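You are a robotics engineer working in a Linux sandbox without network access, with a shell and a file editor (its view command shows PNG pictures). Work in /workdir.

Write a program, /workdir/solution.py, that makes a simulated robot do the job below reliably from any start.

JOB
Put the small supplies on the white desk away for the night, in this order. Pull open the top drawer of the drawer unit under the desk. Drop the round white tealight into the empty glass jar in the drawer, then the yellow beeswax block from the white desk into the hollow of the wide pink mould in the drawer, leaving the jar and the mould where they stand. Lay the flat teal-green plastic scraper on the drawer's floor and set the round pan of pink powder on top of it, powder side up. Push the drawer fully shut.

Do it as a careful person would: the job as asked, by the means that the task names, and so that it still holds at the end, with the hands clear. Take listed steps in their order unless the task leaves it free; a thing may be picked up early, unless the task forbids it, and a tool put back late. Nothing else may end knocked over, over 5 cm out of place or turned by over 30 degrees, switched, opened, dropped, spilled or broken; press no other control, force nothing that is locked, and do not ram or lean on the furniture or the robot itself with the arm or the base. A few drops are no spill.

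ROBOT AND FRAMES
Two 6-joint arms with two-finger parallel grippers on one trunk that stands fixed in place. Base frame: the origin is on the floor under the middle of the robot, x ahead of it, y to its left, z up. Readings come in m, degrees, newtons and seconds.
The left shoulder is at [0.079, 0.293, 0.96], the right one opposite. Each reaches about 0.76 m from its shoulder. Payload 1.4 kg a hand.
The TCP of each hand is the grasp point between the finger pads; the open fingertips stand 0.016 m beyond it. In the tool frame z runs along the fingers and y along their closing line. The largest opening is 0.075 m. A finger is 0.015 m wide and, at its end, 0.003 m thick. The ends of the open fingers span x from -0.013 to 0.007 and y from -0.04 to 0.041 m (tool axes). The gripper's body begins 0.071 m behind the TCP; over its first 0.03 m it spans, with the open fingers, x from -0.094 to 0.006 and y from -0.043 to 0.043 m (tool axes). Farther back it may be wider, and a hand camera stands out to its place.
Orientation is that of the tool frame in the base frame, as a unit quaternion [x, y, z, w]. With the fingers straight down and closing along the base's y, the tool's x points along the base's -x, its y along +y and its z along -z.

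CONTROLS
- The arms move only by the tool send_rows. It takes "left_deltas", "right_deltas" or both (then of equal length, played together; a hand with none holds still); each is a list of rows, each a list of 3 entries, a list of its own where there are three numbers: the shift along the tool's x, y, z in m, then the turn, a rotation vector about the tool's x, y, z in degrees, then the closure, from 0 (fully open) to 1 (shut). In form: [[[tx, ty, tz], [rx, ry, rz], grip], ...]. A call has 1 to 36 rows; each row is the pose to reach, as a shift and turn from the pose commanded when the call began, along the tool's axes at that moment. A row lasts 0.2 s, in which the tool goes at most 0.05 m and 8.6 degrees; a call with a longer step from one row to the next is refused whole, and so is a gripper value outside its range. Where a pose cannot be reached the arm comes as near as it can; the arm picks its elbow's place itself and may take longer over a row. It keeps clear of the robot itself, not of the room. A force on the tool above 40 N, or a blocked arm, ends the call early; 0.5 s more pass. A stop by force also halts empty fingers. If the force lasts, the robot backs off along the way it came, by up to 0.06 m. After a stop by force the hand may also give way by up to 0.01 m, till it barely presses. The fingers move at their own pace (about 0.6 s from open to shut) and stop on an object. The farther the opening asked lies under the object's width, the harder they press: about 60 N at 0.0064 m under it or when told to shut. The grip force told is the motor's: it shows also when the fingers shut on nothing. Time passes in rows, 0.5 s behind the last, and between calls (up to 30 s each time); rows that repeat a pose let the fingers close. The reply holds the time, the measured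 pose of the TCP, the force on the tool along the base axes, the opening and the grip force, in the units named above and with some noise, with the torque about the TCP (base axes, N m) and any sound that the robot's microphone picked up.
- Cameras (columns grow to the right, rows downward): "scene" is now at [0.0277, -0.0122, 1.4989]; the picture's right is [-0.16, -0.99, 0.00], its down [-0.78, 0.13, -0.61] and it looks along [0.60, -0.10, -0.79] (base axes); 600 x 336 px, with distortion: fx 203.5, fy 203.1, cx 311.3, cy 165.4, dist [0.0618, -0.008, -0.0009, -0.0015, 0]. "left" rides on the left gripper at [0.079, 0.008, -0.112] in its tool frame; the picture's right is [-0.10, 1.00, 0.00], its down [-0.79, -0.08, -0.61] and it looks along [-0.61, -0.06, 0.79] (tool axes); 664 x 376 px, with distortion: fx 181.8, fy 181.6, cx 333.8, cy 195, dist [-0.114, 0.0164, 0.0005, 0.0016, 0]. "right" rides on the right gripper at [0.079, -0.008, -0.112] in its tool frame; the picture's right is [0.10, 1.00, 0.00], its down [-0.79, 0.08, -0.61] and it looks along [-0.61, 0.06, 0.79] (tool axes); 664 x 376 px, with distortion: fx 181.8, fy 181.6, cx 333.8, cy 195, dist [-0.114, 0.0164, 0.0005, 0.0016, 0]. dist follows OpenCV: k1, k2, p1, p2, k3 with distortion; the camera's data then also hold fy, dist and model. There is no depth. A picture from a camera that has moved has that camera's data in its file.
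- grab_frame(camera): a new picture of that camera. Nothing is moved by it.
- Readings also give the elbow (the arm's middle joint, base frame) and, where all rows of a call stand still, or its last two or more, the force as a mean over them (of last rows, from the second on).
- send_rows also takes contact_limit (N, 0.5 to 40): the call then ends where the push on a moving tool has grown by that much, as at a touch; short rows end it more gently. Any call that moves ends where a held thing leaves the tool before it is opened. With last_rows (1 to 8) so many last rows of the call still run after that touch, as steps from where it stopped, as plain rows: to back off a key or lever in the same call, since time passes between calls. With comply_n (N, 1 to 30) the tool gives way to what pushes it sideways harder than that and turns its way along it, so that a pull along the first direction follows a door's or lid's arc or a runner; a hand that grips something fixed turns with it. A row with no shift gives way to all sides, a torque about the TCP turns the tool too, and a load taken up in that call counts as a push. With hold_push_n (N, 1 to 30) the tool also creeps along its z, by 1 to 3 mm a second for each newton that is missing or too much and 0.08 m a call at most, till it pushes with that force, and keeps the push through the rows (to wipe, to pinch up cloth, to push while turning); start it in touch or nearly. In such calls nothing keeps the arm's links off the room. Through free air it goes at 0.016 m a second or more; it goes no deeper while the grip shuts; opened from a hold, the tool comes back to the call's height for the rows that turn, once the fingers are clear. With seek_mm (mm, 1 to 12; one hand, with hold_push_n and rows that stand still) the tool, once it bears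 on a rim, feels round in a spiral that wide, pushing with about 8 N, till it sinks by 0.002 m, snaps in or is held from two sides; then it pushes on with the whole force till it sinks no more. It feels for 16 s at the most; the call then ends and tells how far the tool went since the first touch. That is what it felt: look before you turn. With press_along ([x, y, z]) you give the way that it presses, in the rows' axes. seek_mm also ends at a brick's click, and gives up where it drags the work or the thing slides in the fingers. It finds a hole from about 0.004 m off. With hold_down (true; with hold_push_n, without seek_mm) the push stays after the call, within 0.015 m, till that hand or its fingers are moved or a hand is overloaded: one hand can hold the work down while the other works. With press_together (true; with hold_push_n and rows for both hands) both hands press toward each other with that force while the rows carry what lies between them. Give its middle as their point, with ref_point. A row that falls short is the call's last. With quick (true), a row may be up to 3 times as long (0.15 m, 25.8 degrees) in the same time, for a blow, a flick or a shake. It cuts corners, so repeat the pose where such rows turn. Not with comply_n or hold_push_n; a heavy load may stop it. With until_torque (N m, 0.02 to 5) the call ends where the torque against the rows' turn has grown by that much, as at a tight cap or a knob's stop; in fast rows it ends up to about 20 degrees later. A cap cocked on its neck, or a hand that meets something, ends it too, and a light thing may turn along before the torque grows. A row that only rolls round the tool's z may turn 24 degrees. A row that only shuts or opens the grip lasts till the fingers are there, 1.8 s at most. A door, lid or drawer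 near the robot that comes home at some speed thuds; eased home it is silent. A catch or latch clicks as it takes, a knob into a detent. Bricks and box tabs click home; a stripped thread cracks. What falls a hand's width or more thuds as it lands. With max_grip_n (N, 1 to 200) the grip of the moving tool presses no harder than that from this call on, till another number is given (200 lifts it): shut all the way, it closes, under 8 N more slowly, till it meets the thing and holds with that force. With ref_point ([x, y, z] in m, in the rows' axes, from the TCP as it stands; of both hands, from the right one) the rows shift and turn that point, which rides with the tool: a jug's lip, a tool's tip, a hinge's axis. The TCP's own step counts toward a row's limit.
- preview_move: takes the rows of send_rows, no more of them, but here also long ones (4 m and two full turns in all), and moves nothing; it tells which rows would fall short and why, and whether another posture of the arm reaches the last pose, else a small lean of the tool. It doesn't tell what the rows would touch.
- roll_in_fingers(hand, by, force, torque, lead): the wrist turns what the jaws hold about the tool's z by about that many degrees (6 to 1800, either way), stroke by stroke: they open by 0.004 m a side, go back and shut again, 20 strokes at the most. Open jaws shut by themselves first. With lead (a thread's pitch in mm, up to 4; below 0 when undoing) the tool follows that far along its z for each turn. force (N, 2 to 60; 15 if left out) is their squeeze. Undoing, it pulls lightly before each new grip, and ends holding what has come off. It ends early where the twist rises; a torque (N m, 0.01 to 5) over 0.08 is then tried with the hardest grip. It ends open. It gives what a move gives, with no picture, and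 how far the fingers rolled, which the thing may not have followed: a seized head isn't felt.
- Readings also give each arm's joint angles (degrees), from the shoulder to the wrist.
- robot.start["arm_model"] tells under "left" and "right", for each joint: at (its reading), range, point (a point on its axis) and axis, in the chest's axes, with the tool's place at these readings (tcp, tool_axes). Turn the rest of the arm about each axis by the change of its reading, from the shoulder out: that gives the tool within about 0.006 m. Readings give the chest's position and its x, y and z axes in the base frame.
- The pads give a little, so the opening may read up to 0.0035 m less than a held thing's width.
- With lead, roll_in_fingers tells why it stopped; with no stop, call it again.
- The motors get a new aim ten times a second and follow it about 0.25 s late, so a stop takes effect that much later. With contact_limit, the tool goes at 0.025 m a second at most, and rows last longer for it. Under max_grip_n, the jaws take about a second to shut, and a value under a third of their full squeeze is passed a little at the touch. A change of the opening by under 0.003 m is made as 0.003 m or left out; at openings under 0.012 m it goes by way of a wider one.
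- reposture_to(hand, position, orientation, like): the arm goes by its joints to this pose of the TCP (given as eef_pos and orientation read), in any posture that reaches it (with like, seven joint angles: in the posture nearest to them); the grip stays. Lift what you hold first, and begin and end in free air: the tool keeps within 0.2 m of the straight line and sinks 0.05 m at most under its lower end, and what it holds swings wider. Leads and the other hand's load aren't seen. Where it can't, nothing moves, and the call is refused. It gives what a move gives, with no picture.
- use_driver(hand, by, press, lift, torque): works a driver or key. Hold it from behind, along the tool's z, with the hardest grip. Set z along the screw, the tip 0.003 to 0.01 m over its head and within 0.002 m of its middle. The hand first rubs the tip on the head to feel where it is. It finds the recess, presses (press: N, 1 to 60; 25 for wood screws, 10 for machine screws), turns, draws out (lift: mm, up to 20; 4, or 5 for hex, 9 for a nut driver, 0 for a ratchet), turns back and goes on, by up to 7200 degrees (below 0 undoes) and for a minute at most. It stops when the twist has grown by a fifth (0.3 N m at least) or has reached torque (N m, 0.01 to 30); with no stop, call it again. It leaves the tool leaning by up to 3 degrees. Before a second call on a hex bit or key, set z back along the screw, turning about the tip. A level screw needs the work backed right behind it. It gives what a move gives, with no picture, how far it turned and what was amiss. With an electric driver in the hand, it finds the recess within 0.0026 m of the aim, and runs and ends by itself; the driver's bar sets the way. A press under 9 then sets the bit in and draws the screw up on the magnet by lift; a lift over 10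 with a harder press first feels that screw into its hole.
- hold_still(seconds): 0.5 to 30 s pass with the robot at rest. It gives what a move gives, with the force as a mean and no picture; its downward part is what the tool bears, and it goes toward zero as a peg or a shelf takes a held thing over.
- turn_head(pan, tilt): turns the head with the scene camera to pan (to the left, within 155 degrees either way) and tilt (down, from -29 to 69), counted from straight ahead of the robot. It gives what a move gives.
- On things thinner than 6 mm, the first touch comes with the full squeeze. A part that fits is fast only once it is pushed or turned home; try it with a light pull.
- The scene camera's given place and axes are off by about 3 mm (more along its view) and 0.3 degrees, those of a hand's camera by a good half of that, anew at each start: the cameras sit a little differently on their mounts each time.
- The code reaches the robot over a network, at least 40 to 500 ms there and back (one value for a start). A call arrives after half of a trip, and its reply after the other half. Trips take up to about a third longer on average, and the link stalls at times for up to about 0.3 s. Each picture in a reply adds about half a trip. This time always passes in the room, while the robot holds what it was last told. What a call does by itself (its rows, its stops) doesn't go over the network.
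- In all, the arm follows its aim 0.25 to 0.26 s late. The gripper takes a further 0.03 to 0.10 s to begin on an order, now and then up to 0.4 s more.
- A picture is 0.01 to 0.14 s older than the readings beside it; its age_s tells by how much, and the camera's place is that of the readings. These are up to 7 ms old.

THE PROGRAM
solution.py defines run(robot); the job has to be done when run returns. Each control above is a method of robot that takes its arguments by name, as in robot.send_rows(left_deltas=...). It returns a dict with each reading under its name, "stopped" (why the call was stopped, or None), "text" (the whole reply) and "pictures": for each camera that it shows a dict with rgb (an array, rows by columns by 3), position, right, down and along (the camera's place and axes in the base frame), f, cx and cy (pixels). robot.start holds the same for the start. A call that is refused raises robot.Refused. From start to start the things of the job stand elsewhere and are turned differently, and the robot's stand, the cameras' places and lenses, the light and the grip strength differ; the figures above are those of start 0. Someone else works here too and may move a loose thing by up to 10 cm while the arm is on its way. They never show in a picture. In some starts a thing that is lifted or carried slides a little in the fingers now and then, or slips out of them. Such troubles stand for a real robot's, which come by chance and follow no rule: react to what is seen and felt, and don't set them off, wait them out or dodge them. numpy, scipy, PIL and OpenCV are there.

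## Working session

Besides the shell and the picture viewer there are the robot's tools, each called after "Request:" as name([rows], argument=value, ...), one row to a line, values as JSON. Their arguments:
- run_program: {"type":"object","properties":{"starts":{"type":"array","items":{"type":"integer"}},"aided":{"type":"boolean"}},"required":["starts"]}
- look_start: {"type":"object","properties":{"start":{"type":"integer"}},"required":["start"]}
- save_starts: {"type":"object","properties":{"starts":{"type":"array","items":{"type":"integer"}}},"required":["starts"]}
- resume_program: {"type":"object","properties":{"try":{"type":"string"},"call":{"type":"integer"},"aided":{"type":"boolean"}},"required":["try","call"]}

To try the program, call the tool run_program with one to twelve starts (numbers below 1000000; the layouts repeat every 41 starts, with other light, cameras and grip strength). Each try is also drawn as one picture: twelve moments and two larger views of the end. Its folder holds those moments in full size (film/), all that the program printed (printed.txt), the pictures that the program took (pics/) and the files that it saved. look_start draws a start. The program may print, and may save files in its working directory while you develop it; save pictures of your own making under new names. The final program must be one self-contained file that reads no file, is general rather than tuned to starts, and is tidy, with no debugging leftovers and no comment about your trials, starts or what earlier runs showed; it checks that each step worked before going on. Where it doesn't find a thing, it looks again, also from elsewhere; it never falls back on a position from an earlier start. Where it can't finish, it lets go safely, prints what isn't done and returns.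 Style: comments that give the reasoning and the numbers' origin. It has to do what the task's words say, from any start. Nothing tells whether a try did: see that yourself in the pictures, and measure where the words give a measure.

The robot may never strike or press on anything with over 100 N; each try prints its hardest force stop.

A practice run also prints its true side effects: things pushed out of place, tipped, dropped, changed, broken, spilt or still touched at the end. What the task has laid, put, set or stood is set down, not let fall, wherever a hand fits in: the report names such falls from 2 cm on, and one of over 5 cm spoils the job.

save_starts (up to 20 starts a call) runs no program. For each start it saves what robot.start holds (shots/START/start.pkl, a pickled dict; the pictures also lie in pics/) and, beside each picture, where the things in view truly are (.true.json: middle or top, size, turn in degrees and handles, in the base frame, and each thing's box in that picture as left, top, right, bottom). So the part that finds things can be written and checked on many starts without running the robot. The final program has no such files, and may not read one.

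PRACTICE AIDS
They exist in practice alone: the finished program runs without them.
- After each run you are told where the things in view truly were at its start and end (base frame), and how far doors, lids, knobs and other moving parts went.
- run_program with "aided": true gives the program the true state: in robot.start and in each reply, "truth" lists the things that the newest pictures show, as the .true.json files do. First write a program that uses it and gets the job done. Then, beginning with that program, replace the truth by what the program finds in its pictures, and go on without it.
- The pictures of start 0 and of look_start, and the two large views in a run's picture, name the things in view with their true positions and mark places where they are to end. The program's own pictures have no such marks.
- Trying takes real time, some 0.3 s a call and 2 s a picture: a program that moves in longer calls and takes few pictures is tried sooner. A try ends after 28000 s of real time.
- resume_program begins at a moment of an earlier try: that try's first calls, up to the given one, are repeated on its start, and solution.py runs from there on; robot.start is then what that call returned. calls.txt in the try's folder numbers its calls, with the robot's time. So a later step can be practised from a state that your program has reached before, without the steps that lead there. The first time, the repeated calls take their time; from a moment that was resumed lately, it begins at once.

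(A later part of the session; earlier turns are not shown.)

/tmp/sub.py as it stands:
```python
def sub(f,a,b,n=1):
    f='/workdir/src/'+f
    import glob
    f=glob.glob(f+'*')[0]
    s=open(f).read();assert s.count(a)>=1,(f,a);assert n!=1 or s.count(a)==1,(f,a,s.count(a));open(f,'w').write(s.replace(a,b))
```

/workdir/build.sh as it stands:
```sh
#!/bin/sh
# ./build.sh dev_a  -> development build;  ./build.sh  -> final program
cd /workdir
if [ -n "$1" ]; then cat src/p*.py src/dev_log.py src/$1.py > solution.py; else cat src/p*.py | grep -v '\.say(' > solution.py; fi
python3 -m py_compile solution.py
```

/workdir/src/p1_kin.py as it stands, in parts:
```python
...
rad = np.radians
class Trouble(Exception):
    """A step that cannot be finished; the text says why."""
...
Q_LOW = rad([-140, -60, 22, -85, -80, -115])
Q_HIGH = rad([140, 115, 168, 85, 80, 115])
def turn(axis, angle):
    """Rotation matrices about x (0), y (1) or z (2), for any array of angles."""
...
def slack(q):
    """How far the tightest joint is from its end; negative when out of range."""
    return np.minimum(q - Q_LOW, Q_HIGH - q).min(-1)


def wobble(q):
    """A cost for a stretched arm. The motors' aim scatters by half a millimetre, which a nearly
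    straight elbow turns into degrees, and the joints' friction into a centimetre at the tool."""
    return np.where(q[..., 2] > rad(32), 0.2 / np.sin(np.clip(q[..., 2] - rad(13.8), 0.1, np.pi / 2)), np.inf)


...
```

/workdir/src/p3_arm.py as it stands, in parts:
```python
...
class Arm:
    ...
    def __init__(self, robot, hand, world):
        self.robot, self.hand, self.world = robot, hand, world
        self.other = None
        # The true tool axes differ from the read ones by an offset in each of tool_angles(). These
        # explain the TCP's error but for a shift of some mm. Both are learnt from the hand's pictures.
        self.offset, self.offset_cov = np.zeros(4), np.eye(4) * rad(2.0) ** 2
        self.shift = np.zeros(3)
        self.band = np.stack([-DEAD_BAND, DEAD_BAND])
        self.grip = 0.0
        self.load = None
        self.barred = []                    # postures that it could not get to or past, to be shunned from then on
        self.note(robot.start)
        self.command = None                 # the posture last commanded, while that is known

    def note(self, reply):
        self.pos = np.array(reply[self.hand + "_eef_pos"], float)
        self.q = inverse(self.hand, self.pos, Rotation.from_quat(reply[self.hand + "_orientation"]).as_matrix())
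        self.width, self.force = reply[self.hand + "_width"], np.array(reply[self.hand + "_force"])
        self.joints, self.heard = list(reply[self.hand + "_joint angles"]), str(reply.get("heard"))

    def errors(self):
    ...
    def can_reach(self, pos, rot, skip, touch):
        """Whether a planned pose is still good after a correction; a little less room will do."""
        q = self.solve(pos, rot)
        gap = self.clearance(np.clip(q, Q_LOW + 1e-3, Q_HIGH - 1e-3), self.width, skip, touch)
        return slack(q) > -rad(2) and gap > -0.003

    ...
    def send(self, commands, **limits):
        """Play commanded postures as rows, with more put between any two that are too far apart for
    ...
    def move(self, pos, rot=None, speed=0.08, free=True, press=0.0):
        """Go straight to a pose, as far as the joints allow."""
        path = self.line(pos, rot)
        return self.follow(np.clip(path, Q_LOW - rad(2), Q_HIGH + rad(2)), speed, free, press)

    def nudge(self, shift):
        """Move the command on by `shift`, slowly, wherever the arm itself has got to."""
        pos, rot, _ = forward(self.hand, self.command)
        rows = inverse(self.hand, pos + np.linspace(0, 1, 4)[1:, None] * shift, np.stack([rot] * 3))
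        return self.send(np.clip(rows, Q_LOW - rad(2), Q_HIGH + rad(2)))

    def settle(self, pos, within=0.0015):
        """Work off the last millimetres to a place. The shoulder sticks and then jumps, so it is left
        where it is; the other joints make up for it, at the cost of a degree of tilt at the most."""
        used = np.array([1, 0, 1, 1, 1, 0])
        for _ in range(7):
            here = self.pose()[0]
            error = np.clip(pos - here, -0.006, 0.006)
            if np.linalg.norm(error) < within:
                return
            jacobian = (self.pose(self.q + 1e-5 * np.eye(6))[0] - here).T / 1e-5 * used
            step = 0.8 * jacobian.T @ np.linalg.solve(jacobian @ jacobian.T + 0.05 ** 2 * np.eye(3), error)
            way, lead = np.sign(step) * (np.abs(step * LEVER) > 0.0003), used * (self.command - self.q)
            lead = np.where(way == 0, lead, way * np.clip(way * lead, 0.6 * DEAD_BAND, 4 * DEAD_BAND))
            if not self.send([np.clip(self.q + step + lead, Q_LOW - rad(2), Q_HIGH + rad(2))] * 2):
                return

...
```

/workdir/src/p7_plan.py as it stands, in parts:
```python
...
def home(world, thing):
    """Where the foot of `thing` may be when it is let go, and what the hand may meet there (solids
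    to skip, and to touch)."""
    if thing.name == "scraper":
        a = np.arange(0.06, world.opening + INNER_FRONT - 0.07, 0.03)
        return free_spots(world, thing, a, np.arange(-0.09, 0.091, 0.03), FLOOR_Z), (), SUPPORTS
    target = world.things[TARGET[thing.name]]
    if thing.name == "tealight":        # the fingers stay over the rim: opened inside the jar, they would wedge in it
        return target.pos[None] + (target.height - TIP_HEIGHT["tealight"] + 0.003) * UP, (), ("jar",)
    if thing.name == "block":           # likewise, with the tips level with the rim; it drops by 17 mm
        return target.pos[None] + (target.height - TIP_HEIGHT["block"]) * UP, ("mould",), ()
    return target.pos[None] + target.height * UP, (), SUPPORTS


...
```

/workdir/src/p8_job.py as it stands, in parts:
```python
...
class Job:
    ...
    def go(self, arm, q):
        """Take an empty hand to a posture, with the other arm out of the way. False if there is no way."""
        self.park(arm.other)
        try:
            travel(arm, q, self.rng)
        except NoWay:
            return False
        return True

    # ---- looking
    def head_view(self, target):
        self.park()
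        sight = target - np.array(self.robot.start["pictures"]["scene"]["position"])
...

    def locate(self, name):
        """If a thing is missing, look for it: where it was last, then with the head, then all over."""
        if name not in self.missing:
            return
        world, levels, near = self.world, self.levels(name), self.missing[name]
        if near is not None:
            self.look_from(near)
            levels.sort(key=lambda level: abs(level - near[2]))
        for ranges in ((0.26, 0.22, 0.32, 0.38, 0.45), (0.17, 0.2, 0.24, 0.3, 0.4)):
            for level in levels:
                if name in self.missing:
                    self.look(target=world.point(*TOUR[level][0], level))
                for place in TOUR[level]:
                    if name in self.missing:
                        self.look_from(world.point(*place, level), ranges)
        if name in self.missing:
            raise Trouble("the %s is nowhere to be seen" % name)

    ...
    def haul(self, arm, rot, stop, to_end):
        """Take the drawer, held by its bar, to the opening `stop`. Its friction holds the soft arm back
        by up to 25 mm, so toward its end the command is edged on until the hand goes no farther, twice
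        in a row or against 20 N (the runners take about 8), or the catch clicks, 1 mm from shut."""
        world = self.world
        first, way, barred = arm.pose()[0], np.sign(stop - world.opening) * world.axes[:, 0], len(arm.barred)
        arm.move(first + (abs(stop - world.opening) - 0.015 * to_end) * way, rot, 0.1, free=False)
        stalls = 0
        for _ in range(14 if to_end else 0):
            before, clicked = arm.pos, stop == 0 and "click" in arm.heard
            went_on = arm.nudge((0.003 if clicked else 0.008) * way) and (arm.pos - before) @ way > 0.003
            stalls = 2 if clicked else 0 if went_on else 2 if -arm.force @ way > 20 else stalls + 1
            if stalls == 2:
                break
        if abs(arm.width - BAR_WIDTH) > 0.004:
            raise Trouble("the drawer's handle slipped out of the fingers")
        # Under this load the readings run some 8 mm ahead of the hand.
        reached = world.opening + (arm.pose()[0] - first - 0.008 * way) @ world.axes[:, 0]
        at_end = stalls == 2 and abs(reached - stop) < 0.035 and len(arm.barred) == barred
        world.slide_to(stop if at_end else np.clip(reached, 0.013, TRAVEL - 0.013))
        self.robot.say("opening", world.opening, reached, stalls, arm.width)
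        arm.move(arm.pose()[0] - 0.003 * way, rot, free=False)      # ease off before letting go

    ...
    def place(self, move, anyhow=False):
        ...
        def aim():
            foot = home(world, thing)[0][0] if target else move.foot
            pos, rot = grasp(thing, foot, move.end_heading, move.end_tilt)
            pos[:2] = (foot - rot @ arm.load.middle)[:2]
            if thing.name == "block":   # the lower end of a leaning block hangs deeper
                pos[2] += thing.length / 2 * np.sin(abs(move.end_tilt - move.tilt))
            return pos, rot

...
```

```bash
cd /workdir && cat /tmp/sub.py; cat > /tmp/e7.py <<'E'
exec(open('/tmp/sub.py').read())
sub('p3','''        self.barred = []                    # postures that it could not get to or past, to be shunned from then on
''','''        self.barred = []                    # postures that it could not get to or past, to be shunned from then on
        self.clicked = False                # set when the microphone picks up a click
''')
sub('p3','''        self.joints, self.heard = list(reply[self.hand + "_joint angles"]), str(reply.get("heard"))
''','''        self.joints = list(reply[self.hand + "_joint angles"])
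        self.clicked |= "click" in str(reply.get("heard"))
''')
sub('p3','''        return slack(q) > -rad(2) and gap > -0.003''','''        return slack(q) > -rad(2) and q[2] > rad(24) and gap > -0.003''')
sub('p3','''        """Move the command on by `shift`, slowly, wherever the arm itself has got to."""''',
'''        """Move the command on by `shift`, slowly, wherever the arm itself has got to. False if the push
        grew by 25 N, which is more than the joints' friction can feign."""''')
sub('p3','''        return self.send(np.clip(rows, Q_LOW - rad(2), Q_HIGH + rad(2)))''','''        return self.send(np.clip(rows, Q_LOW - rad(2), Q_HIGH + rad(2)), contact_limit=25)''')
sub('p3','''        where it is; the other joints make up for it, at the cost of a degree of tilt at the most."""''',
'''        where it is; the other joints make up for it, at the cost of a degree of tilt at the most.
        A nearly straight arm would only wobble."""''')
sub('p3','''            if np.linalg.norm(error) < within:
''','''            if np.linalg.norm(error) < within or self.q[2] < rad(30):
''')
sub('p8','''        arm.move(first + (abs(stop - world.opening) - 0.015 * to_end) * way, rot, 0.1, free=False)
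''','''        arm.clicked = False
        arm.move(first + (abs(stop - world.opening) - 0.015 * to_end) * way, rot, 0.1, free=False)
''')
sub('p8','''stop == 0 and "click" in arm.heard''','''stop == 0 and arm.clicked''')
sub('p8','''            if thing.name == "block":   # the lower''','''            if thing.name == "tealight":
                # From a flat angle its size makes it seem farther off than it is, and the jar's nearer. Against
                # known places, the two add up to -4 mm for an upright hand and to 14 mm at a tilt of 65 degrees.
                pos += (0.0272 - 0.0315 * np.cos(move.end_tilt)) * turn(2, move.end_heading)[:, 0]
            if thing.name == "block":   # the lower''')
sub('p8','''    def locate(self, name):
        """If a thing is missing, look for it: where it was last, then with the head, then all over."""
        if name not in self.missing:
            return
''','''    def search(self, name):
        """If a thing is missing, look for it: where it was last, then with the head, then all over.
        False if it is nowhere on the desk or on the drawer's floor."""
        if name not in self.missing:
            return True
''')
sub('p8','''        if name in self.missing:
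            raise Trouble("the %s is nowhere to be seen" % name)
''','''        return name not in self.missing

    def locate(self, name):
        if not self.search(name):
            raise Trouble("the %s is nowhere to be seen" % name)
''')
sub('p8','''                return True
        return False

    def drag''','''                return True
        # On its edge the tealight does not match its drawing; it is in the jar if it is nowhere else.
        return name == "tealight" and not self.search(name)

    def drag''')
E
python3 /tmp/e7.py && grep -n "heard" src/*.py && ./build.sh dev_a
```

```text
def sub(f,a,b,n=1):
    f='/workdir/src/'+f
    import glob
    f=glob.glob(f+'*')[0]
    s=open(f).read();assert s.count(a)>=1,(f,a);assert n!=1 or s.count(a)==1,(f,a,s.count(a));open(f,'w').write(s.replace(a,b))
src/p3_arm.py:47:        self.clicked |= "click" in str(reply.get("heard"))
```

```bash
cd /workdir && cat > /tmp/e8.py <<'E'
exec(open('/tmp/sub.py').read())
sub('p8','''        # On its edge the tealight does not match its drawing; it is in the jar if it is nowhere else.
        return name == "tealight" and not self.search(name)
''','''        # On its edge the tealight does not match its drawing; it is in the jar if it is nowhere else.
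        if name != "tealight" or self.search(name):
            return False
        print("The tealight cannot be made out in the jar, but it is neither on the desk nor beside the jar.")
        return True
''')
E
python3 /tmp/e8.py && ./build.sh dev_a
```

```text
(no output)
```

Request:
run_program(starts=[22,31,32,33,35,37,38,39,24,26], aided=true)

```text
start 22: the program ran to its end; ended at 505 s after 268 calls; force stops 0; side effects: none; picture: runs/026_start22/film.png
truly, at the start (base frame, m): top drawer unit drawer middle [0.798, -0.204, 0.554], slid to 0.0 (shut 0.0, open 0.535); tealight middle [0.733, 0.04, 0.758], turned 121.0 degrees; yellow beeswax block middle [0.572, -0.238, 0.758], turned 162.0 degrees; green plastic wax scraper middle [0.732, -0.114, 0.753], turned 177.0 degrees; pan of pink mica middle [0.651, -0.041, 0.756], turned 54.0 degrees
truly, at the end (base frame, m): top drawer unit drawer middle [0.797, -0.203, 0.554], slid to 0.0006 (shut 0.0, open 0.535)
truly, parts that move: top drawer unit drawer slides from 0 (shut) to 535 (open) mm: 0 at the start, 0 to 535 on the way, 0.6 at the end; middle drawer unit drawer slides from 0 (shut) to 535 (open) mm: 0 at the start, 0 to 0 on the way, 0 at the end; middle wick peg jaw turns from 0 (shut) to 14 (open) degrees: -0 at the start, -0 to -0 on the way, -0 at the end; front wick peg jaw turns from 0 (shut) to 14 (open) degrees: -0 at the start, -0 to -0 on the way, -0 at the end; back wick peg jaw turns from 0 (shut) to 14 (open) degrees: -0 at the start, -0 to -0 on the way, -0 at the end; dial turns from 0 (shut) to 355 (open) degrees: 0 at the start, 0 to 0 on the way, 0 at the end

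start 31: the program ran to its end; ended at 453 s after 240 calls; force stops 0; side effects: none; picture: runs/026_start31/film.png
truly, at the start (base frame, m): top drawer unit drawer middle [0.84, 0.162, 0.554], slid to 0.0 (shut 0.0, open 0.535); tealight middle [0.576, 0.192, 0.758], turned -114.0 degrees; yellow beeswax block middle [0.481, 0.174, 0.758], turned -33.0 degrees; green plastic wax scraper middle [0.586, 0.333, 0.753], turned -145.0 degrees; pan of pink mica middle [0.463, 0.384, 0.756], turned -19.0 degrees; red glue tape roller middle [0.755, 0.179, 0.758], turned -45.0 degrees
truly, at the end (base frame, m): top drawer unit drawer middle [0.84, 0.162, 0.554], slid to 0.0 (shut 0.0, open 0.535)
truly, parts that move: top drawer unit drawer slides from 0 (shut) to 535 (open) mm: 0 at the start, 0 to 535 on the way, 0 at the end; middle drawer unit drawer slides from 0 (shut) to 535 (open) mm: 0 at the start, 0 to 0 on the way, 0 at the end; back wick peg jaw turns from 0 (shut) to 14 (open) degrees: -0 at the start, -0 to -0 on the way, -0 at the end; middle wick peg jaw turns from 0 (shut) to 14 (open) degrees: -0 at the start, -0 to -0 on the way, -0 at the end; front wick peg jaw turns from 0 (shut) to 14 (open) degrees: -0 at the start, -0 to -0 on the way, -0 at the end; dial turns from 0 (shut) to 355 (open) degrees: 0 at the start, 0 to 0 on the way, 0 at the end; fan rotor turns from 0 (shut) to 360 (open) degrees: 0 at the start, 0 to 0 on the way, 0 at the end

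start 32: the program ran to its end; ended at 444 s after 226 calls; force stops 0; side effects: none; picture: runs/026_start32/film.png
truly, at the start (base frame, m): top drawer unit drawer middle [0.84, 0.232, 0.554], slid to 0.0 (shut 0.0, open 0.535); tealight middle [0.513, 0.227, 0.758], turned 143.0 degrees; yellow beeswax block middle [0.561, 0.188, 0.758], turned 58.0 degrees; green plastic wax scraper middle [0.586, 0.279, 0.753], turned 136.0 degrees; pan of pink mica middle [0.542, 0.394, 0.756], turned 109.0 degrees
truly, at the end (base frame, m): top drawer unit drawer middle [0.839, 0.231, 0.554], slid to 0.001 (shut 0.0, open 0.535)
truly, parts that move: top drawer unit drawer slides from 0 (shut) to 535 (open) mm: 0 at the start, 0 to 535 on the way, 1 at the end; middle drawer unit drawer slides from 0 (shut) to 535 (open) mm: 0 at the start, 0 to 0 on the way, 0 at the end; middle wick peg jaw turns from 0 (shut) to 14 (open) degrees: -0 at the start, -0 to -0 on the way, -0 at the end; front wick peg jaw turns from 0 (shut) to 14 (open) degrees: -0 at the start, -0 to -0 on the way, -0 at the end; back wick peg jaw turns from 0 (shut) to 14 (open) degrees: -0 at the start, -0 to -0 on the way, -0 at the end; dial turns from 0 (shut) to 355 (open) degrees: 0 at the start, 0 to 0 on the way, 0 at the end; fan rotor turns from 0 (shut) to 360 (open) degrees: 0 at the start, 0 to 0 on the way, 0 at the end

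start 33: the program ran to its end; ended at 351 s after 200 calls; force stops 1, the hardest at 52 N; side effects: none; picture: runs/026_start33/film.png
truly, at the start (base frame, m): top drawer unit drawer middle [0.43, 0.508, 0.554], slid to 0.0 (shut 0.0, open 0.535); tealight middle [0.409, 0.276, 0.758], turned -33.0 degrees; yellow beeswax block middle [0.565, 0.396, 0.758], turned -145.0 degrees; green plastic wax scraper middle [0.368, 0.369, 0.753], turned -6.0 degrees; pan of pink mica middle [0.323, 0.448, 0.756], turned -109.0 degrees; warming plate cord middle [0.29, 0.599, 0.757]
truly, at the end (base frame, m): top drawer unit drawer middle [0.43, 0.507, 0.554], slid to 0.001 (shut 0.0, open 0.535); tealight middle [0.528, 0.474, 0.553], turned -62.0 degrees; spare candle jar middle [0.53, 0.476, 0.571], turned -75.0 degrees; yellow beeswax block middle [0.382, 0.647, 0.56], turned -180.0 degrees; flat pink lotus mould middle [0.381, 0.647, 0.555], turned -59.0 degrees; green plastic wax scraper middle [0.393, 0.511, 0.541], turned -45.0 degrees; pan of pink mica middle [0.394, 0.513, 0.55], turned -153.0 degrees; blue hand fan middle [0.003, 0.725, 0.768], turned 16.0 degrees; fan rotor middle [-0.011, 0.773, 0.768], turned to 0.0 degrees (shut 0.0, open 360.0); warming plate middle [-0.213, 0.688, 0.804], turned 2.0 degrees; warming plate cord middle [0.29, 0.599, 0.757]
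truly, parts that move: top drawer unit drawer slides from 0 (shut) to 535 (open) mm: 0 at the start, 0 to 535 on the way, 1 at the end; fan rotor turns from 0 (shut) to 360 (open) degrees: 0 at the start, 0 to 0 on the way, 0 at the end; middle drawer unit drawer slides from 0 (shut) to 535 (open) mm: 0 at the start, 0 to 0 on the way, 0 at the end; middle wick peg jaw turns from 0 (shut) to 14 (open) degrees: -0 at the start, -0 to -0 on the way, -0 at the end; back wick peg jaw turns from 0 (shut) to 14 (open) degrees: -0 at the start, -0 to -0 on the way, -0 at the end; front wick peg jaw turns from 0 (shut) to 14 (open) degrees: -0 at the start, -0 to -0 on the way, -0 at the end; dial turns from 0 (shut) to 355 (open) degrees: 0 at the start, 0 to 0 on the way, 0 at the end

start 35: the program ran to its end; ended at 405 s after 229 calls; force stops 0; side effects: none; picture: runs/026_start35/film.png
truly, at the start (base frame, m): top drawer unit drawer middle [0.53, 0.658, 0.554], slid to 0.0 (shut 0.0, open 0.535); tealight middle [0.38, 0.432, 0.758], turned 166.0 degrees; yellow beeswax block middle [0.571, 0.4, 0.758], turned -6.0 degrees; green plastic wax scraper middle [0.331, 0.633, 0.753], turned 69.0 degrees; pan of pink mica middle [0.269, 0.524, 0.756], turned 159.0 degrees; fan button middle [0.109, 0.854, 0.779], slid to -0.0 (shut 0.0, open 0.002); warming plate cord middle [0.39, 0.749, 0.757]; blue hand fan middle [0.103, 0.875, 0.768], turned 16.0 degrees; warming plate middle [-0.113, 0.838, 0.804], turned 2.0 degrees; fan rotor middle [0.089, 0.923, 0.768], turned to 0.0 degrees (shut 0.0, open 360.0)
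truly, at the end (base frame, m): top drawer unit drawer middle [0.53, 0.658, 0.554], slid to 0.0003 (shut 0.0, open 0.535); warming plate middle [-0.113, 0.838, 0.804], turned 2.0 degrees; blue hand fan middle [0.103, 0.875, 0.768], turned 16.0 degrees
truly, parts that move: top drawer unit drawer slides from 0 (shut) to 535 (open) mm: 0 at the start, 0 to 535 on the way, 0.3 at the end; fan button slides from 0 (shut) to 2 (open) mm: -0 at the start, -0 to -0 on the way, -0 at the end; fan rotor turns from 0 (shut) to 360 (open) degrees: 0 at the start, 0 to 0 on the way, 0 at the end; middle drawer unit drawer slides from 0 (shut) to 535 (open) mm: 0 at the start, 0 to 0 on the way, 0 at the end; back wick peg jaw turns from 0 (shut) to 14 (open) degrees: -0 at the start, -0 to -0 on the way, -0 at the end; middle wick peg jaw turns from 0 (shut) to 14 (open) degrees: -0 at the start, -0 to -0 on the way, -0 at the end; front wick peg jaw turns from 0 (shut) to 14 (open) degrees: -0 at the start, -0 to -0 on the way, -0 at the end; dial turns from 0 (shut) to 355 (open) degrees: 0 at the start, 0 to 0 on the way, 0 at the end

start 37: the program ran to its end; ended at 783 s after 359 calls; force stops 0; side effects: none; picture: runs/026_start37/film.png
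truly, at the start (base frame, m): top drawer unit drawer middle [0.48, 0.508, 0.554], slid to 0.0 (shut 0.0, open 0.535); tealight middle [0.244, 0.272, 0.758], turned 107.0 degrees; yellow beeswax block middle [0.451, 0.38, 0.758], turned 95.0 degrees; green plastic wax scraper middle [0.213, 0.455, 0.753], turned 60.0 degrees; pan of pink mica middle [0.207, 0.366, 0.756], turned 92.0 degrees; red glue tape roller middle [0.469, 0.46, 0.758], turned 0.0 degrees; warming plate cord middle [0.34, 0.599, 0.757]; dial middle [0.49, 0.7, 0.798], turned to 0.0 degrees (shut 0.0, open 355.0); kitchen timer middle [0.49, 0.7, 0.767], turned 0.0 degrees; warming plate plug middle [0.658, 0.674, 0.807], turned 0.0 degrees
truly, at the end (base frame, m): top drawer unit drawer middle [0.48, 0.508, 0.554], slid to 0.0 (shut 0.0, open 0.535); blue hand fan middle [0.053, 0.725, 0.768], turned 16.0 degrees; fan rotor middle [0.039, 0.773, 0.768], turned to 0.0 degrees (shut 0.0, open 360.0); warming plate middle [-0.163, 0.688, 0.804], turned 2.0 degrees; warming plate cord middle [0.34, 0.599, 0.757]
truly, parts that move: top drawer unit drawer slides from 0 (shut) to 535 (open) mm: 0 at the start, 0 to 535 on the way, 0 at the end; dial turns from 0 (shut) to 355 (open) degrees: 0 at the start, 0 to 0 on the way, 0 at the end; fan rotor turns from 0 (shut) to 360 (open) degrees: 0 at the start, 0 to 0 on the way, 0 at the end; middle drawer unit drawer slides from 0 (shut) to 535 (open) mm: 0 at the start, 0 to 0 on the way, 0 at the end; back wick peg jaw turns from 0 (shut) to 14 (open) degrees: -0 at the start, -0 to -0 on the way, -0 at the end; middle wick peg jaw turns from 0 (shut) to 14 (open) degrees: -0 at the start, -0 to -0 on the way, -0 at the end; front wick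 peg jaw turns from 0 (shut) to 14 (open) degrees: -0 at the start, -0 to -0 on the way, -0 at the end; wick case lid turns from 0 (shut) to 125 (open) degrees: -0 at the start, -0 to -0 on the way, -0 at the end

start 38: the program ran to its end; ended at 463 s after 241 calls; force stops 0; side effects: none; picture: runs/026_start38/film.png
truly, at the start (base frame, m): top drawer unit drawer middle [0.48, 0.508, 0.554], slid to 0.0 (shut 0.0, open 0.535); tealight middle [0.215, 0.266, 0.758], turned -155.0 degrees; yellow beeswax block middle [0.467, 0.373, 0.758], turned -161.0 degrees; green plastic wax scraper middle [0.337, 0.476, 0.753], turned 148.0 degrees; pan of pink mica middle [0.211, 0.445, 0.756], turned -171.0 degrees; red glue tape roller middle [0.48, 0.46, 0.758], turned 0.0 degrees; warming plate cord middle [0.34, 0.599, 0.757]; dial middle [0.49, 0.7, 0.798], turned to 0.0 degrees (shut 0.0, open 355.0)
truly, at the end (base frame, m): top drawer unit drawer middle [0.48, 0.508, 0.554], slid to 0.0 (shut 0.0, open 0.535); blue hand fan middle [0.053, 0.725, 0.768], turned 16.0 degrees; warming plate middle [-0.163, 0.688, 0.804], turned 2.0 degrees; warming plate cord middle [0.34, 0.599, 0.757]
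truly, parts that move: top drawer unit drawer slides from 0 (shut) to 535 (open) mm: 0 at the start, 0 to 535 on the way, 0 at the end; dial turns from 0 (shut) to 355 (open) degrees: 0 at the start, 0 to 0 on the way, 0 at the end; fan rotor turns from 0 (shut) to 360 (open) degrees: 0 at the start, 0 to 0 on the way, 0 at the end; middle drawer unit drawer slides from 0 (shut) to 535 (open) mm: 0 at the start, 0 to 0 on the way, 0 at the end; front wick peg jaw turns from 0 (shut) to 14 (open) degrees: -0 at the start, -0 to -0 on the way, -0 at the end; middle wick peg jaw turns from 0 (shut) to 14 (open) degrees: -0 at the start, -0 to -0 on the way, -0 at the end; back wick peg jaw turns from 0 (shut) to 14 (open) degrees: -0 at the start, -0 to -0 on the way, -0 at the end; fan button slides from 0 (shut) to 2 (open) mm: -0 at the start, -0 to -0 on the way, -0 at the end

start 39: the program ran to its end; ended at 572 s after 332 calls; force stops 0; side effects: none; picture: runs/026_start39/film.png
truly, at the start (base frame, m): top drawer unit drawer middle [0.84, 0.162, 0.554], slid to 0.0 (shut 0.0, open 0.535); tealight middle [0.535, 0.099, 0.758], turned 16.0 degrees; yellow beeswax block middle [0.618, 0.075, 0.758], turned -167.0 degrees; green plastic wax scraper middle [0.617, 0.242, 0.753], turned -82.0 degrees; pan of pink mica middle [0.526, 0.333, 0.756], turned -17.0 degrees; red glue tape roller middle [0.752, 0.181, 0.758], turned -45.0 degrees
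truly, at the end (base frame, m): top drawer unit drawer middle [0.84, 0.161, 0.554], slid to 0.0004 (shut 0.0, open 0.535); tealight middle [0.834, 0.122, 0.553], turned -31.0 degrees; spare candle jar middle [0.835, 0.124, 0.571], turned 111.0 degrees; yellow beeswax block middle [0.892, 0.272, 0.56], turned -166.0 degrees; flat pink lotus mould middle [0.894, 0.274, 0.555], turned 113.0 degrees; green plastic wax scraper middle [0.8, -0.004, 0.541], turned -60.0 degrees; pan of pink mica middle [0.799, -0.001, 0.55], turned -152.0 degrees; small weighing cup middle [-0.149, 0.665, 0.773], turned -45.0 degrees; tub of wax pellets middle [-0.269, 0.622, 0.785], turned 15.0 degrees; yellow beeswax block middle [-0.193, 0.766, 0.758], turned -50.0 degrees
truly, parts that move: top drawer unit drawer slides from 0 (shut) to 535 (open) mm: 0 at the start, 0 to 535 on the way, 0.4 at the end; middle drawer unit drawer slides from 0 (shut) to 535 (open) mm: 0 at the start, 0 to 0 on the way, 0 at the end; back wick peg jaw turns from 0 (shut) to 14 (open) degrees: -0 at the start, -0 to -0 on the way, -0 at the end; middle wick peg jaw turns from 0 (shut) to 14 (open) degrees: -0 at the start, -0 to -0 on the way, -0 at the end; front wick peg jaw turns from 0 (shut) to 14 (open) degrees: -0 at the start, -0 to -0 on the way, -0 at the end; dial turns from 0 (shut) to 355 (open) degrees: 0 at the start, 0 to 0 on the way, 0 at the end; fan rotor turns from 0 (shut) to 360 (open) degrees: 0 at the start, 0 to 0 on the way, 0 at the end; fan button slides from 0 (shut) to 2 (open) mm: -0 at the start, -0 to -0 on the way, -0 at the end

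start 24: the program ran to its end; ended at 512 s after 241 calls; force stops 0; side effects: none; picture: runs/026_start24/film.png
truly, at the start (base frame, m): top drawer unit drawer middle [0.53, 0.658, 0.554], slid to 0.0 (shut 0.0, open 0.535); tealight middle [0.525, 0.42, 0.758], turned -101.0 degrees; yellow beeswax block middle [0.649, 0.52, 0.758], turned -8.0 degrees; green plastic wax scraper middle [0.461, 0.648, 0.753], turned 155.0 degrees; pan of pink mica middle [0.391, 0.456, 0.756], turned -53.0 degrees; fan button middle [0.109, 0.854, 0.779], slid to -0.0 (shut 0.0, open 0.002); warming plate cord middle [0.39, 0.749, 0.757]; blue hand fan middle [0.103, 0.875, 0.768], turned 16.0 degrees; warming plate middle [-0.113, 0.838, 0.804], turned 2.0 degrees; fan rotor middle [0.089, 0.923, 0.768], turned to 0.0 degrees (shut 0.0, open 360.0)
truly, at the end (base frame, m): top drawer unit drawer middle [0.53, 0.658, 0.554], slid to -0.0 (shut 0.0, open 0.535); warming plate middle [-0.113, 0.838, 0.804], turned 2.0 degrees
truly, parts that move: top drawer unit drawer slides from 0 (shut) to 535 (open) mm: 0 at the start, 0 to 535 on the way, -0 at the end; fan button slides from 0 (shut) to 2 (open) mm: -0 at the start, -0 to -0 on the way, -0 at the end; fan rotor turns from 0 (shut) to 360 (open) degrees: 0 at the start, 0 to 0 on the way, 0 at the end; middle drawer unit drawer slides from 0 (shut) to 535 (open) mm: 0 at the start, 0 to 0 on the way, 0 at the end; middle wick peg jaw turns from 0 (shut) to 14 (open) degrees: -0 at the start, -0 to -0 on the way, -0 at the end; front wick peg jaw turns from 0 (shut) to 14 (open) degrees: -0 at the start, -0 to -0 on the way, -0 at the end; back wick peg jaw turns from 0 (shut) to 14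 (open) degrees: -0 at the start, -0 to -0 on the way, -0 at the end; dial turns from 0 (shut) to 355 (open) degrees: 0 at the start, 0 to 0 on the way, 0 at the end

start 26: the program ran to its end; ended at 399 s after 219 calls; force stops 0; side effects: none; picture: runs/026_start26/film.png
truly, at the start (base frame, m): top drawer unit drawer middle [0.52, -0.608, 0.554], slid to 0.0 (shut 0.0, open 0.535); tealight middle [0.65, -0.364, 0.758], turned -83.0 degrees; yellow beeswax block middle [0.581, -0.405, 0.758], turned -71.0 degrees; green plastic wax scraper middle [0.618, -0.547, 0.753], turned -19.0 degrees; pan of pink mica middle [0.596, -0.473, 0.756], turned -4.0 degrees; red glue tape roller middle [0.405, -0.485, 0.758], turned 180.0 degrees; warming plate plug middle [0.342, -0.774, 0.807], turned 180.0 degrees; dial middle [0.51, -0.8, 0.798], turned to 0.0 degrees (shut 0.0, open 355.0)
truly, at the end (base frame, m): top drawer unit drawer middle [0.52, -0.608, 0.554], slid to 0.0 (shut 0.0, open 0.535); warming plate plug middle [0.342, -0.774, 0.807], turned 180.0 degrees; red glue tape roller middle [0.405, -0.485, 0.758], turned 180.0 degrees
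truly, parts that move: top drawer unit drawer slides from 0 (shut) to 535 (open) mm: 0 at the start, 0 to 535 on the way, 0 at the end; dial turns from 0 (shut) to 355 (open) degrees: 0 at the start, 0 to 0 on the way, 0 at the end; middle drawer unit drawer slides from 0 (shut) to 535 (open) mm: 0 at the start, 0 to 0 on the way, 0 at the end; back wick peg jaw turns from 0 (shut) to 14 (open) degrees: -0 at the start, -0 to -0 on the way, -0 at the end; middle wick peg jaw turns from 0 (shut) to 14 (open) degrees: -0 at the start, -0 to -0 on the way, -0 at the end; front wick peg jaw turns from 0 (shut) to 14 (open) degrees: -0 at the start, -0 to -0 on the way, -0 at the end; wick case lid turns from 0 (shut) to 125 (open) degrees: -0 at the start, -0 to -0 on the way, -0 at the end
```

```bash
cd /workdir && python3 dev/judge.py 026; python3 /tmp/w13.py 26; grep -c '!!' runs/026*/trace.txt | tr '\n' ' '
```

```text
026_start22 hd135 t0 tea 2 z0.544 t0|blk 1 z0.552 t0|scr z0.537|pan 1 z0.544 t0 |mv j0 m1 r1 |dr 0.0006 F24 moves 5 drags 1 slips 0 J [-0.46  0.13] M [-0.47 -0.06] 
026_start24 hd-90 t510 tea 2 z0.544 t0|blk 1 z0.552 t0|scr z0.537|pan 2 z0.544 t0 |mv j0 m0 r0 |dr -0.0000 F23 moves 4 drags 0 slips 0 J [-0.33  0.08] M [-0.43 -0.05] 
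026_start26 hd90 t0 tea 2 z0.544 t0|blk 3 z0.552 t0|scr z0.537|pan 1 z0.544 t0 |mv j1 m0 r0 |dr 0.0000 F18 moves 4 drags 0 slips 0 J [-0.47  0.08] M [-0.3  -0.03] 
026_start31 hd-135 t451 tea 7 z0.544 t0|blk 3 z0.552 t0|scr z0.537|pan 5 z0.544 t0 |mv j1 m0 r0 |dr 0.0000 F19 moves 4 drags 0 slips 0 J [-0.24  0.06] M [-0.45  0.02] 
026_start32 hd-135 t0 tea 1 z0.544 t0|blk 4 z0.552 t0|scr z0.537|pan 1 z0.544 t0 |mv j1 m0 r0 |dr 0.0010 F20 moves 4 drags 0 slips 0 J [-0.26  0.03] M [-0.44  0.  ] 
026_start33 hd-90 t349 tea 3 z0.544 t0|blk 1 z0.552 t0|scr z0.537|pan 2 z0.544 t0 |mv j0 m0 r0 |dr 0.0010 F17 moves 4 drags 0 slips 0 J [-0.24  0.1 ] M [-0.42 -0.05] 
026_start35 hd-90 t0 tea 8 z0.544 t0|blk 6 z0.552 t0|scr z0.537|pan 1 z0.544 t0 |mv j0 m0 r0 |dr 0.0003 F14 moves 4 drags 0 slips 0 J [-0.36 -0.05] M [-0.5  -0.05] 
026_start37 hd-90 t780 tea 0 z0.544 t0|blk 4 z0.552 t0|scr z0.537|pan 2 z0.544 t0 |mv j0 m0 r0 |dr 0.0000 F18 moves 7 drags 1 slips 0 J [-0.27  0.09] M [-0.46 -0.02] 
026_start38 hd-90 t461 tea 3 z0.544 t0|blk 3 z0.552 t0|scr z0.537|pan 4 z0.544 t0 |mv j0 m0 r0 |dr 0.0000 F17 moves 5 drags 0 slips 0 J [-0.27  0.05] M [-0.32 -0.1 ] 
026_start39 hd-135 t0 tea 2 z0.544 t0|blk 3 z0.552 t0|scr z0.537|pan 3 z0.544 t0 |mv j1 m0 r0 |dr 0.0004 F21 moves 6 drags 1 slips 0 J [-0.25  0.02] M [-0.39 -0.04] 
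026_start22  65.  65. 345. 270. dj 0 off [ 0  2 42] tilt 0 -> (0, 0.553)
026_start24  35.  35.  15. 345. dj 0 off [ 2  1 39] tilt 0 -> (0, 0.553)
026_start26  40.  40.   0. 285. dj 0 off [ 1 -3 39] tilt 1 -> (0, 0.553)
026_start31  65.  65.  45. 315. dj 0 off [ 1 -1 44] tilt 0 -> (0, 0.553)
026_start32  40.  40.   0. 315. dj 0 off [ 0 -1 42] tilt 0 -> (0, 0.553)
026_start33  40.  40.   0. 330. dj 0 off [ 0 -1 40] tilt 1 -> (0, 0.553)
026_start35  15.  15.   0. 345. dj 0 off [ 1 -3 38] tilt 0 -> (0, 0.553)
026_start37  40.  40. 270. 330. dj 0 off [ 0  0 42] tilt 0 -> (0, 0.553)
026_start38  35.  35.  60. 330. dj 0 off [-2 -2 44] tilt 0 -> (0, 0.553)
026_start39 40. 40. 45.  0. dj 0 off [-3 -1 46] tilt 0 -> (0, 0.553)
runs/026_start22/trace.txt:1 runs/026_start24/trace.txt:1 runs/026_start26/trace.txt:1 runs/026_start31/trace.txt:1 runs/026_start32/trace.txt:2 runs/026_start33/trace.txt:2 runs/026_start35/trace.txt:1 runs/026_start37/trace.txt:1 runs/026_start38/trace.txt:3 runs/026_start39/trace.txt:1 
```

```bash
cd /workdir && for s in 33 37 39 38 32; do echo "== $s"; grep -v '^  #' runs/026_start$s/trace.txt | grep -v '^L' | grep -v -e '^held' -e '^drift' -e '^desk' | cut -c1-130 | ( [ $s = 37 -o $s = 39 ] && cat || grep '!!' ); done
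```

```text
== 33
!! 190 stopped in row 3 (right hand): the force on the tool passed its limit at 52 N (the readings are from after the stop); the c
!! 192 stopped in row 3 (right hand): the force on the tool changed by as much as was asked; the commanded pose now lies on the ro
== 37
slide right [0.4321 0.2299 0.5689] [ 0.5001  0.6633 -0.5567] 0.535
slide right [0.4523 0.2297 0.569 ] [ 0.6429  0.5867 -0.4924] 0.535
opening 0.535 0.5373337687410855 2 0.0117
move tealight left [ 40.  40. 270. 330.] [ 0.5623 -0.0303  0.603 ] True
grip 0.0367 0.038 [-0.0022 -0.0001 -0.0012]
release 0.0367 [-0.0006 -0.     -0.0008]
in jar 0.5780839
move block left [ 15.      15.      95.5883 345.    ] [0.4549 0.153  0.569 ] True
grip 0.0294 0.03 [-0.0013  0.0011 -0.0013]
release 0.0294 [-0.0004 -0.0003 -0.0009]
in mould 1116 1371
drag scraper left [0.1953 0.4606 0.773 ] [ 0.  0. -1.] [ 0.047  -0.0171  0.    ]
borne [-0.0003 -0.0007  0.0029]
move scraper left [-10.     -10.     420.8155 210.    ] [0.471  0.0185 0.537 ] True
borne [-0.0008  0.0003  0.0009]
grip 0.0492 0.05 [-0.0004  0.0005  0.0008]
borne [0.0016 0.001  0.0059]
release 0.0492 [0.0016 0.001  0.0059]
move pan left [-25. -25. 330. 210.] [0.4716 0.0192 0.544 ] True
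borne [0.0001 0.     0.0035]
grip 0.0484 0.05 [-0.0003  0.0004  0.0034]
borne [-0.0019 -0.0002  0.0019]
release 0.0484 [-0.0019 -0.0002  0.0019]
move pan left [-25. -25. 330. 225.] [0.4728 0.019  0.544 ] True
borne [-0.0004 -0.0006  0.0036]
grip 0.0484 0.05 [-0.0003 -0.      0.0038]
borne [0.0009 0.0001 0.0028]
release 0.0484 [0.0009 0.0001 0.0028]
move pan left [-25. -25. 330.   0.] [0.2711 0.3486 0.75  ] False
borne [0.0012 0.0004 0.0035]
grip 0.0484 0.05 [0.0009 0.0008 0.0036]
borne [ 0.0026 -0.0005 -0.0029]
release 0.0484 [ 0.0026 -0.0005 -0.0029]
move pan left [ 20.  20.  90. 330.] [0.4731 0.0187 0.544 ] True
borne [-0.0036 -0.0005  0.0022]
grip 0.0484 0.05 [-0.0024 -0.0012  0.0019]
release 0.0481 [ 0.0046 -0.0028  0.0069]
on scraper 0.006230689243773658
slide right [ 0.472  -0.305   0.5691] [ 0.5001  0.7499 -0.433 ] 0.08916666666666667
opening 0.10125913354000032 0.10125913354000032 0 0.0117
slide left [0.4726 0.1284 0.5694] [ 0.7661  0.5566 -0.3214] 0.0
!! 351  ['heard: click']
opening 0.0 0.006054213519548671 2 0.0117
== 39
slide right [ 0.6587 -0.033   0.569 ] [ 0.6088  0.6159 -0.5   ] 0.1486111111111111
opening 0.13814918991752922 0.13814918991752922 0 0.0111
slide right [ 0.5616 -0.1312  0.5693] [ 0.6606  0.6683 -0.342 ] 0.535
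opening 0.535 0.5277964358071151 2 0.0113
move tealight right [40. 40. 45.  0.] [ 0.4645 -0.2525  0.603 ] True
grip 0.0368 0.038 [-0.0006  0.0009 -0.003 ]
release 0.0368 [-0.0012 -0.0001 -0.0004]
in jar 0.5202615
move block right [55.     55.     13.4278 15.    ] [ 0.5226 -0.1054  0.569 ] True
grip 0.0294 0.03 [-0.0021 -0.0004 -0.0035]
release 0.0294 [-0.0007  0.0001 -0.0011]
in mould 1099 1937
drag scraper left [0.6229 0.2454 0.7738] [ 0.5708 -0.0564 -0.8192] [-0.17  0.    0.  ]
borne [-0.0037  0.0004 -0.0018]
move scraper left [ 25.     25.    277.723  45.   ] [0.5288 0.1913 0.75  ] False
borne [-0.0042  0.0011 -0.0007]
grip 0.0491 0.05 [-0.0035  0.0016 -0.0012]
borne [-0.0052 -0.0005 -0.0022]
release 0.0491 [-0.0052 -0.0005 -0.0022]
move scraper right [ 45.      45.     403.5704 300.    ] [ 0.4473 -0.3749  0.537 ] True
borne [-0.0033 -0.0022 -0.0029]
grip 0.0489 0.05 [-0.0038 -0.001  -0.0036]
borne [-0.0167  0.006  -0.0069]
release 0.0489 [-0.0167  0.006  -0.0069]
move pan left [ 25.  25.   0. 345.] [0.5288 0.1913 0.75  ] False
borne [-0.0021 -0.0006  0.0005]
grip 0.0485 0.05 [-0.0021 -0.0001  0.0005]
borne [-0.0023  0.0007  0.0028]
release 0.0485 [-0.0023  0.0007  0.0028]
move pan right [ 50.  50.  45. 285.] [ 0.4336 -0.3979  0.544 ] True
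borne [-0.0022 -0.0027 -0.0003]
grip 0.0484 0.05 [-0.0029 -0.0019 -0.001 ]
release 0.0484 [0.0005 0.0006 0.0008]
on scraper 0.0026385257709620764
slide right [ 0.2827 -0.4134  0.5693] [ 0.6606  0.6683 -0.342 ] 0.14861111111111114
opening 0.16178843394602355 0.16178843394602355 0 0.0109
slide right [ 0.5165 -0.12    0.569 ] [ 0.6088  0.6159 -0.5   ] 0.0
!! 324 stopped in row 3 (right hand): the force on the tool changed by as much as was asked; the commanded pose now lies on the ro
opening 0.0 0.010816722539101375 2 0.0118
== 38
!! 63  ["right hand out of reach, approached as far as the arm can: row 32 (row 32: the arm would meet the robot's body; short by 
!! 70  ["right hand out of reach, approached as far as the arm can: row 6 (row 6: the arm would meet the robot's body; short by 0.
!! 233  ['heard: click']
== 32
!! 216 stopped in row 3 (left hand): the force on the tool changed by as much as was asked; the commanded pose now lies on the row
!! 219  ['heard: click']
```

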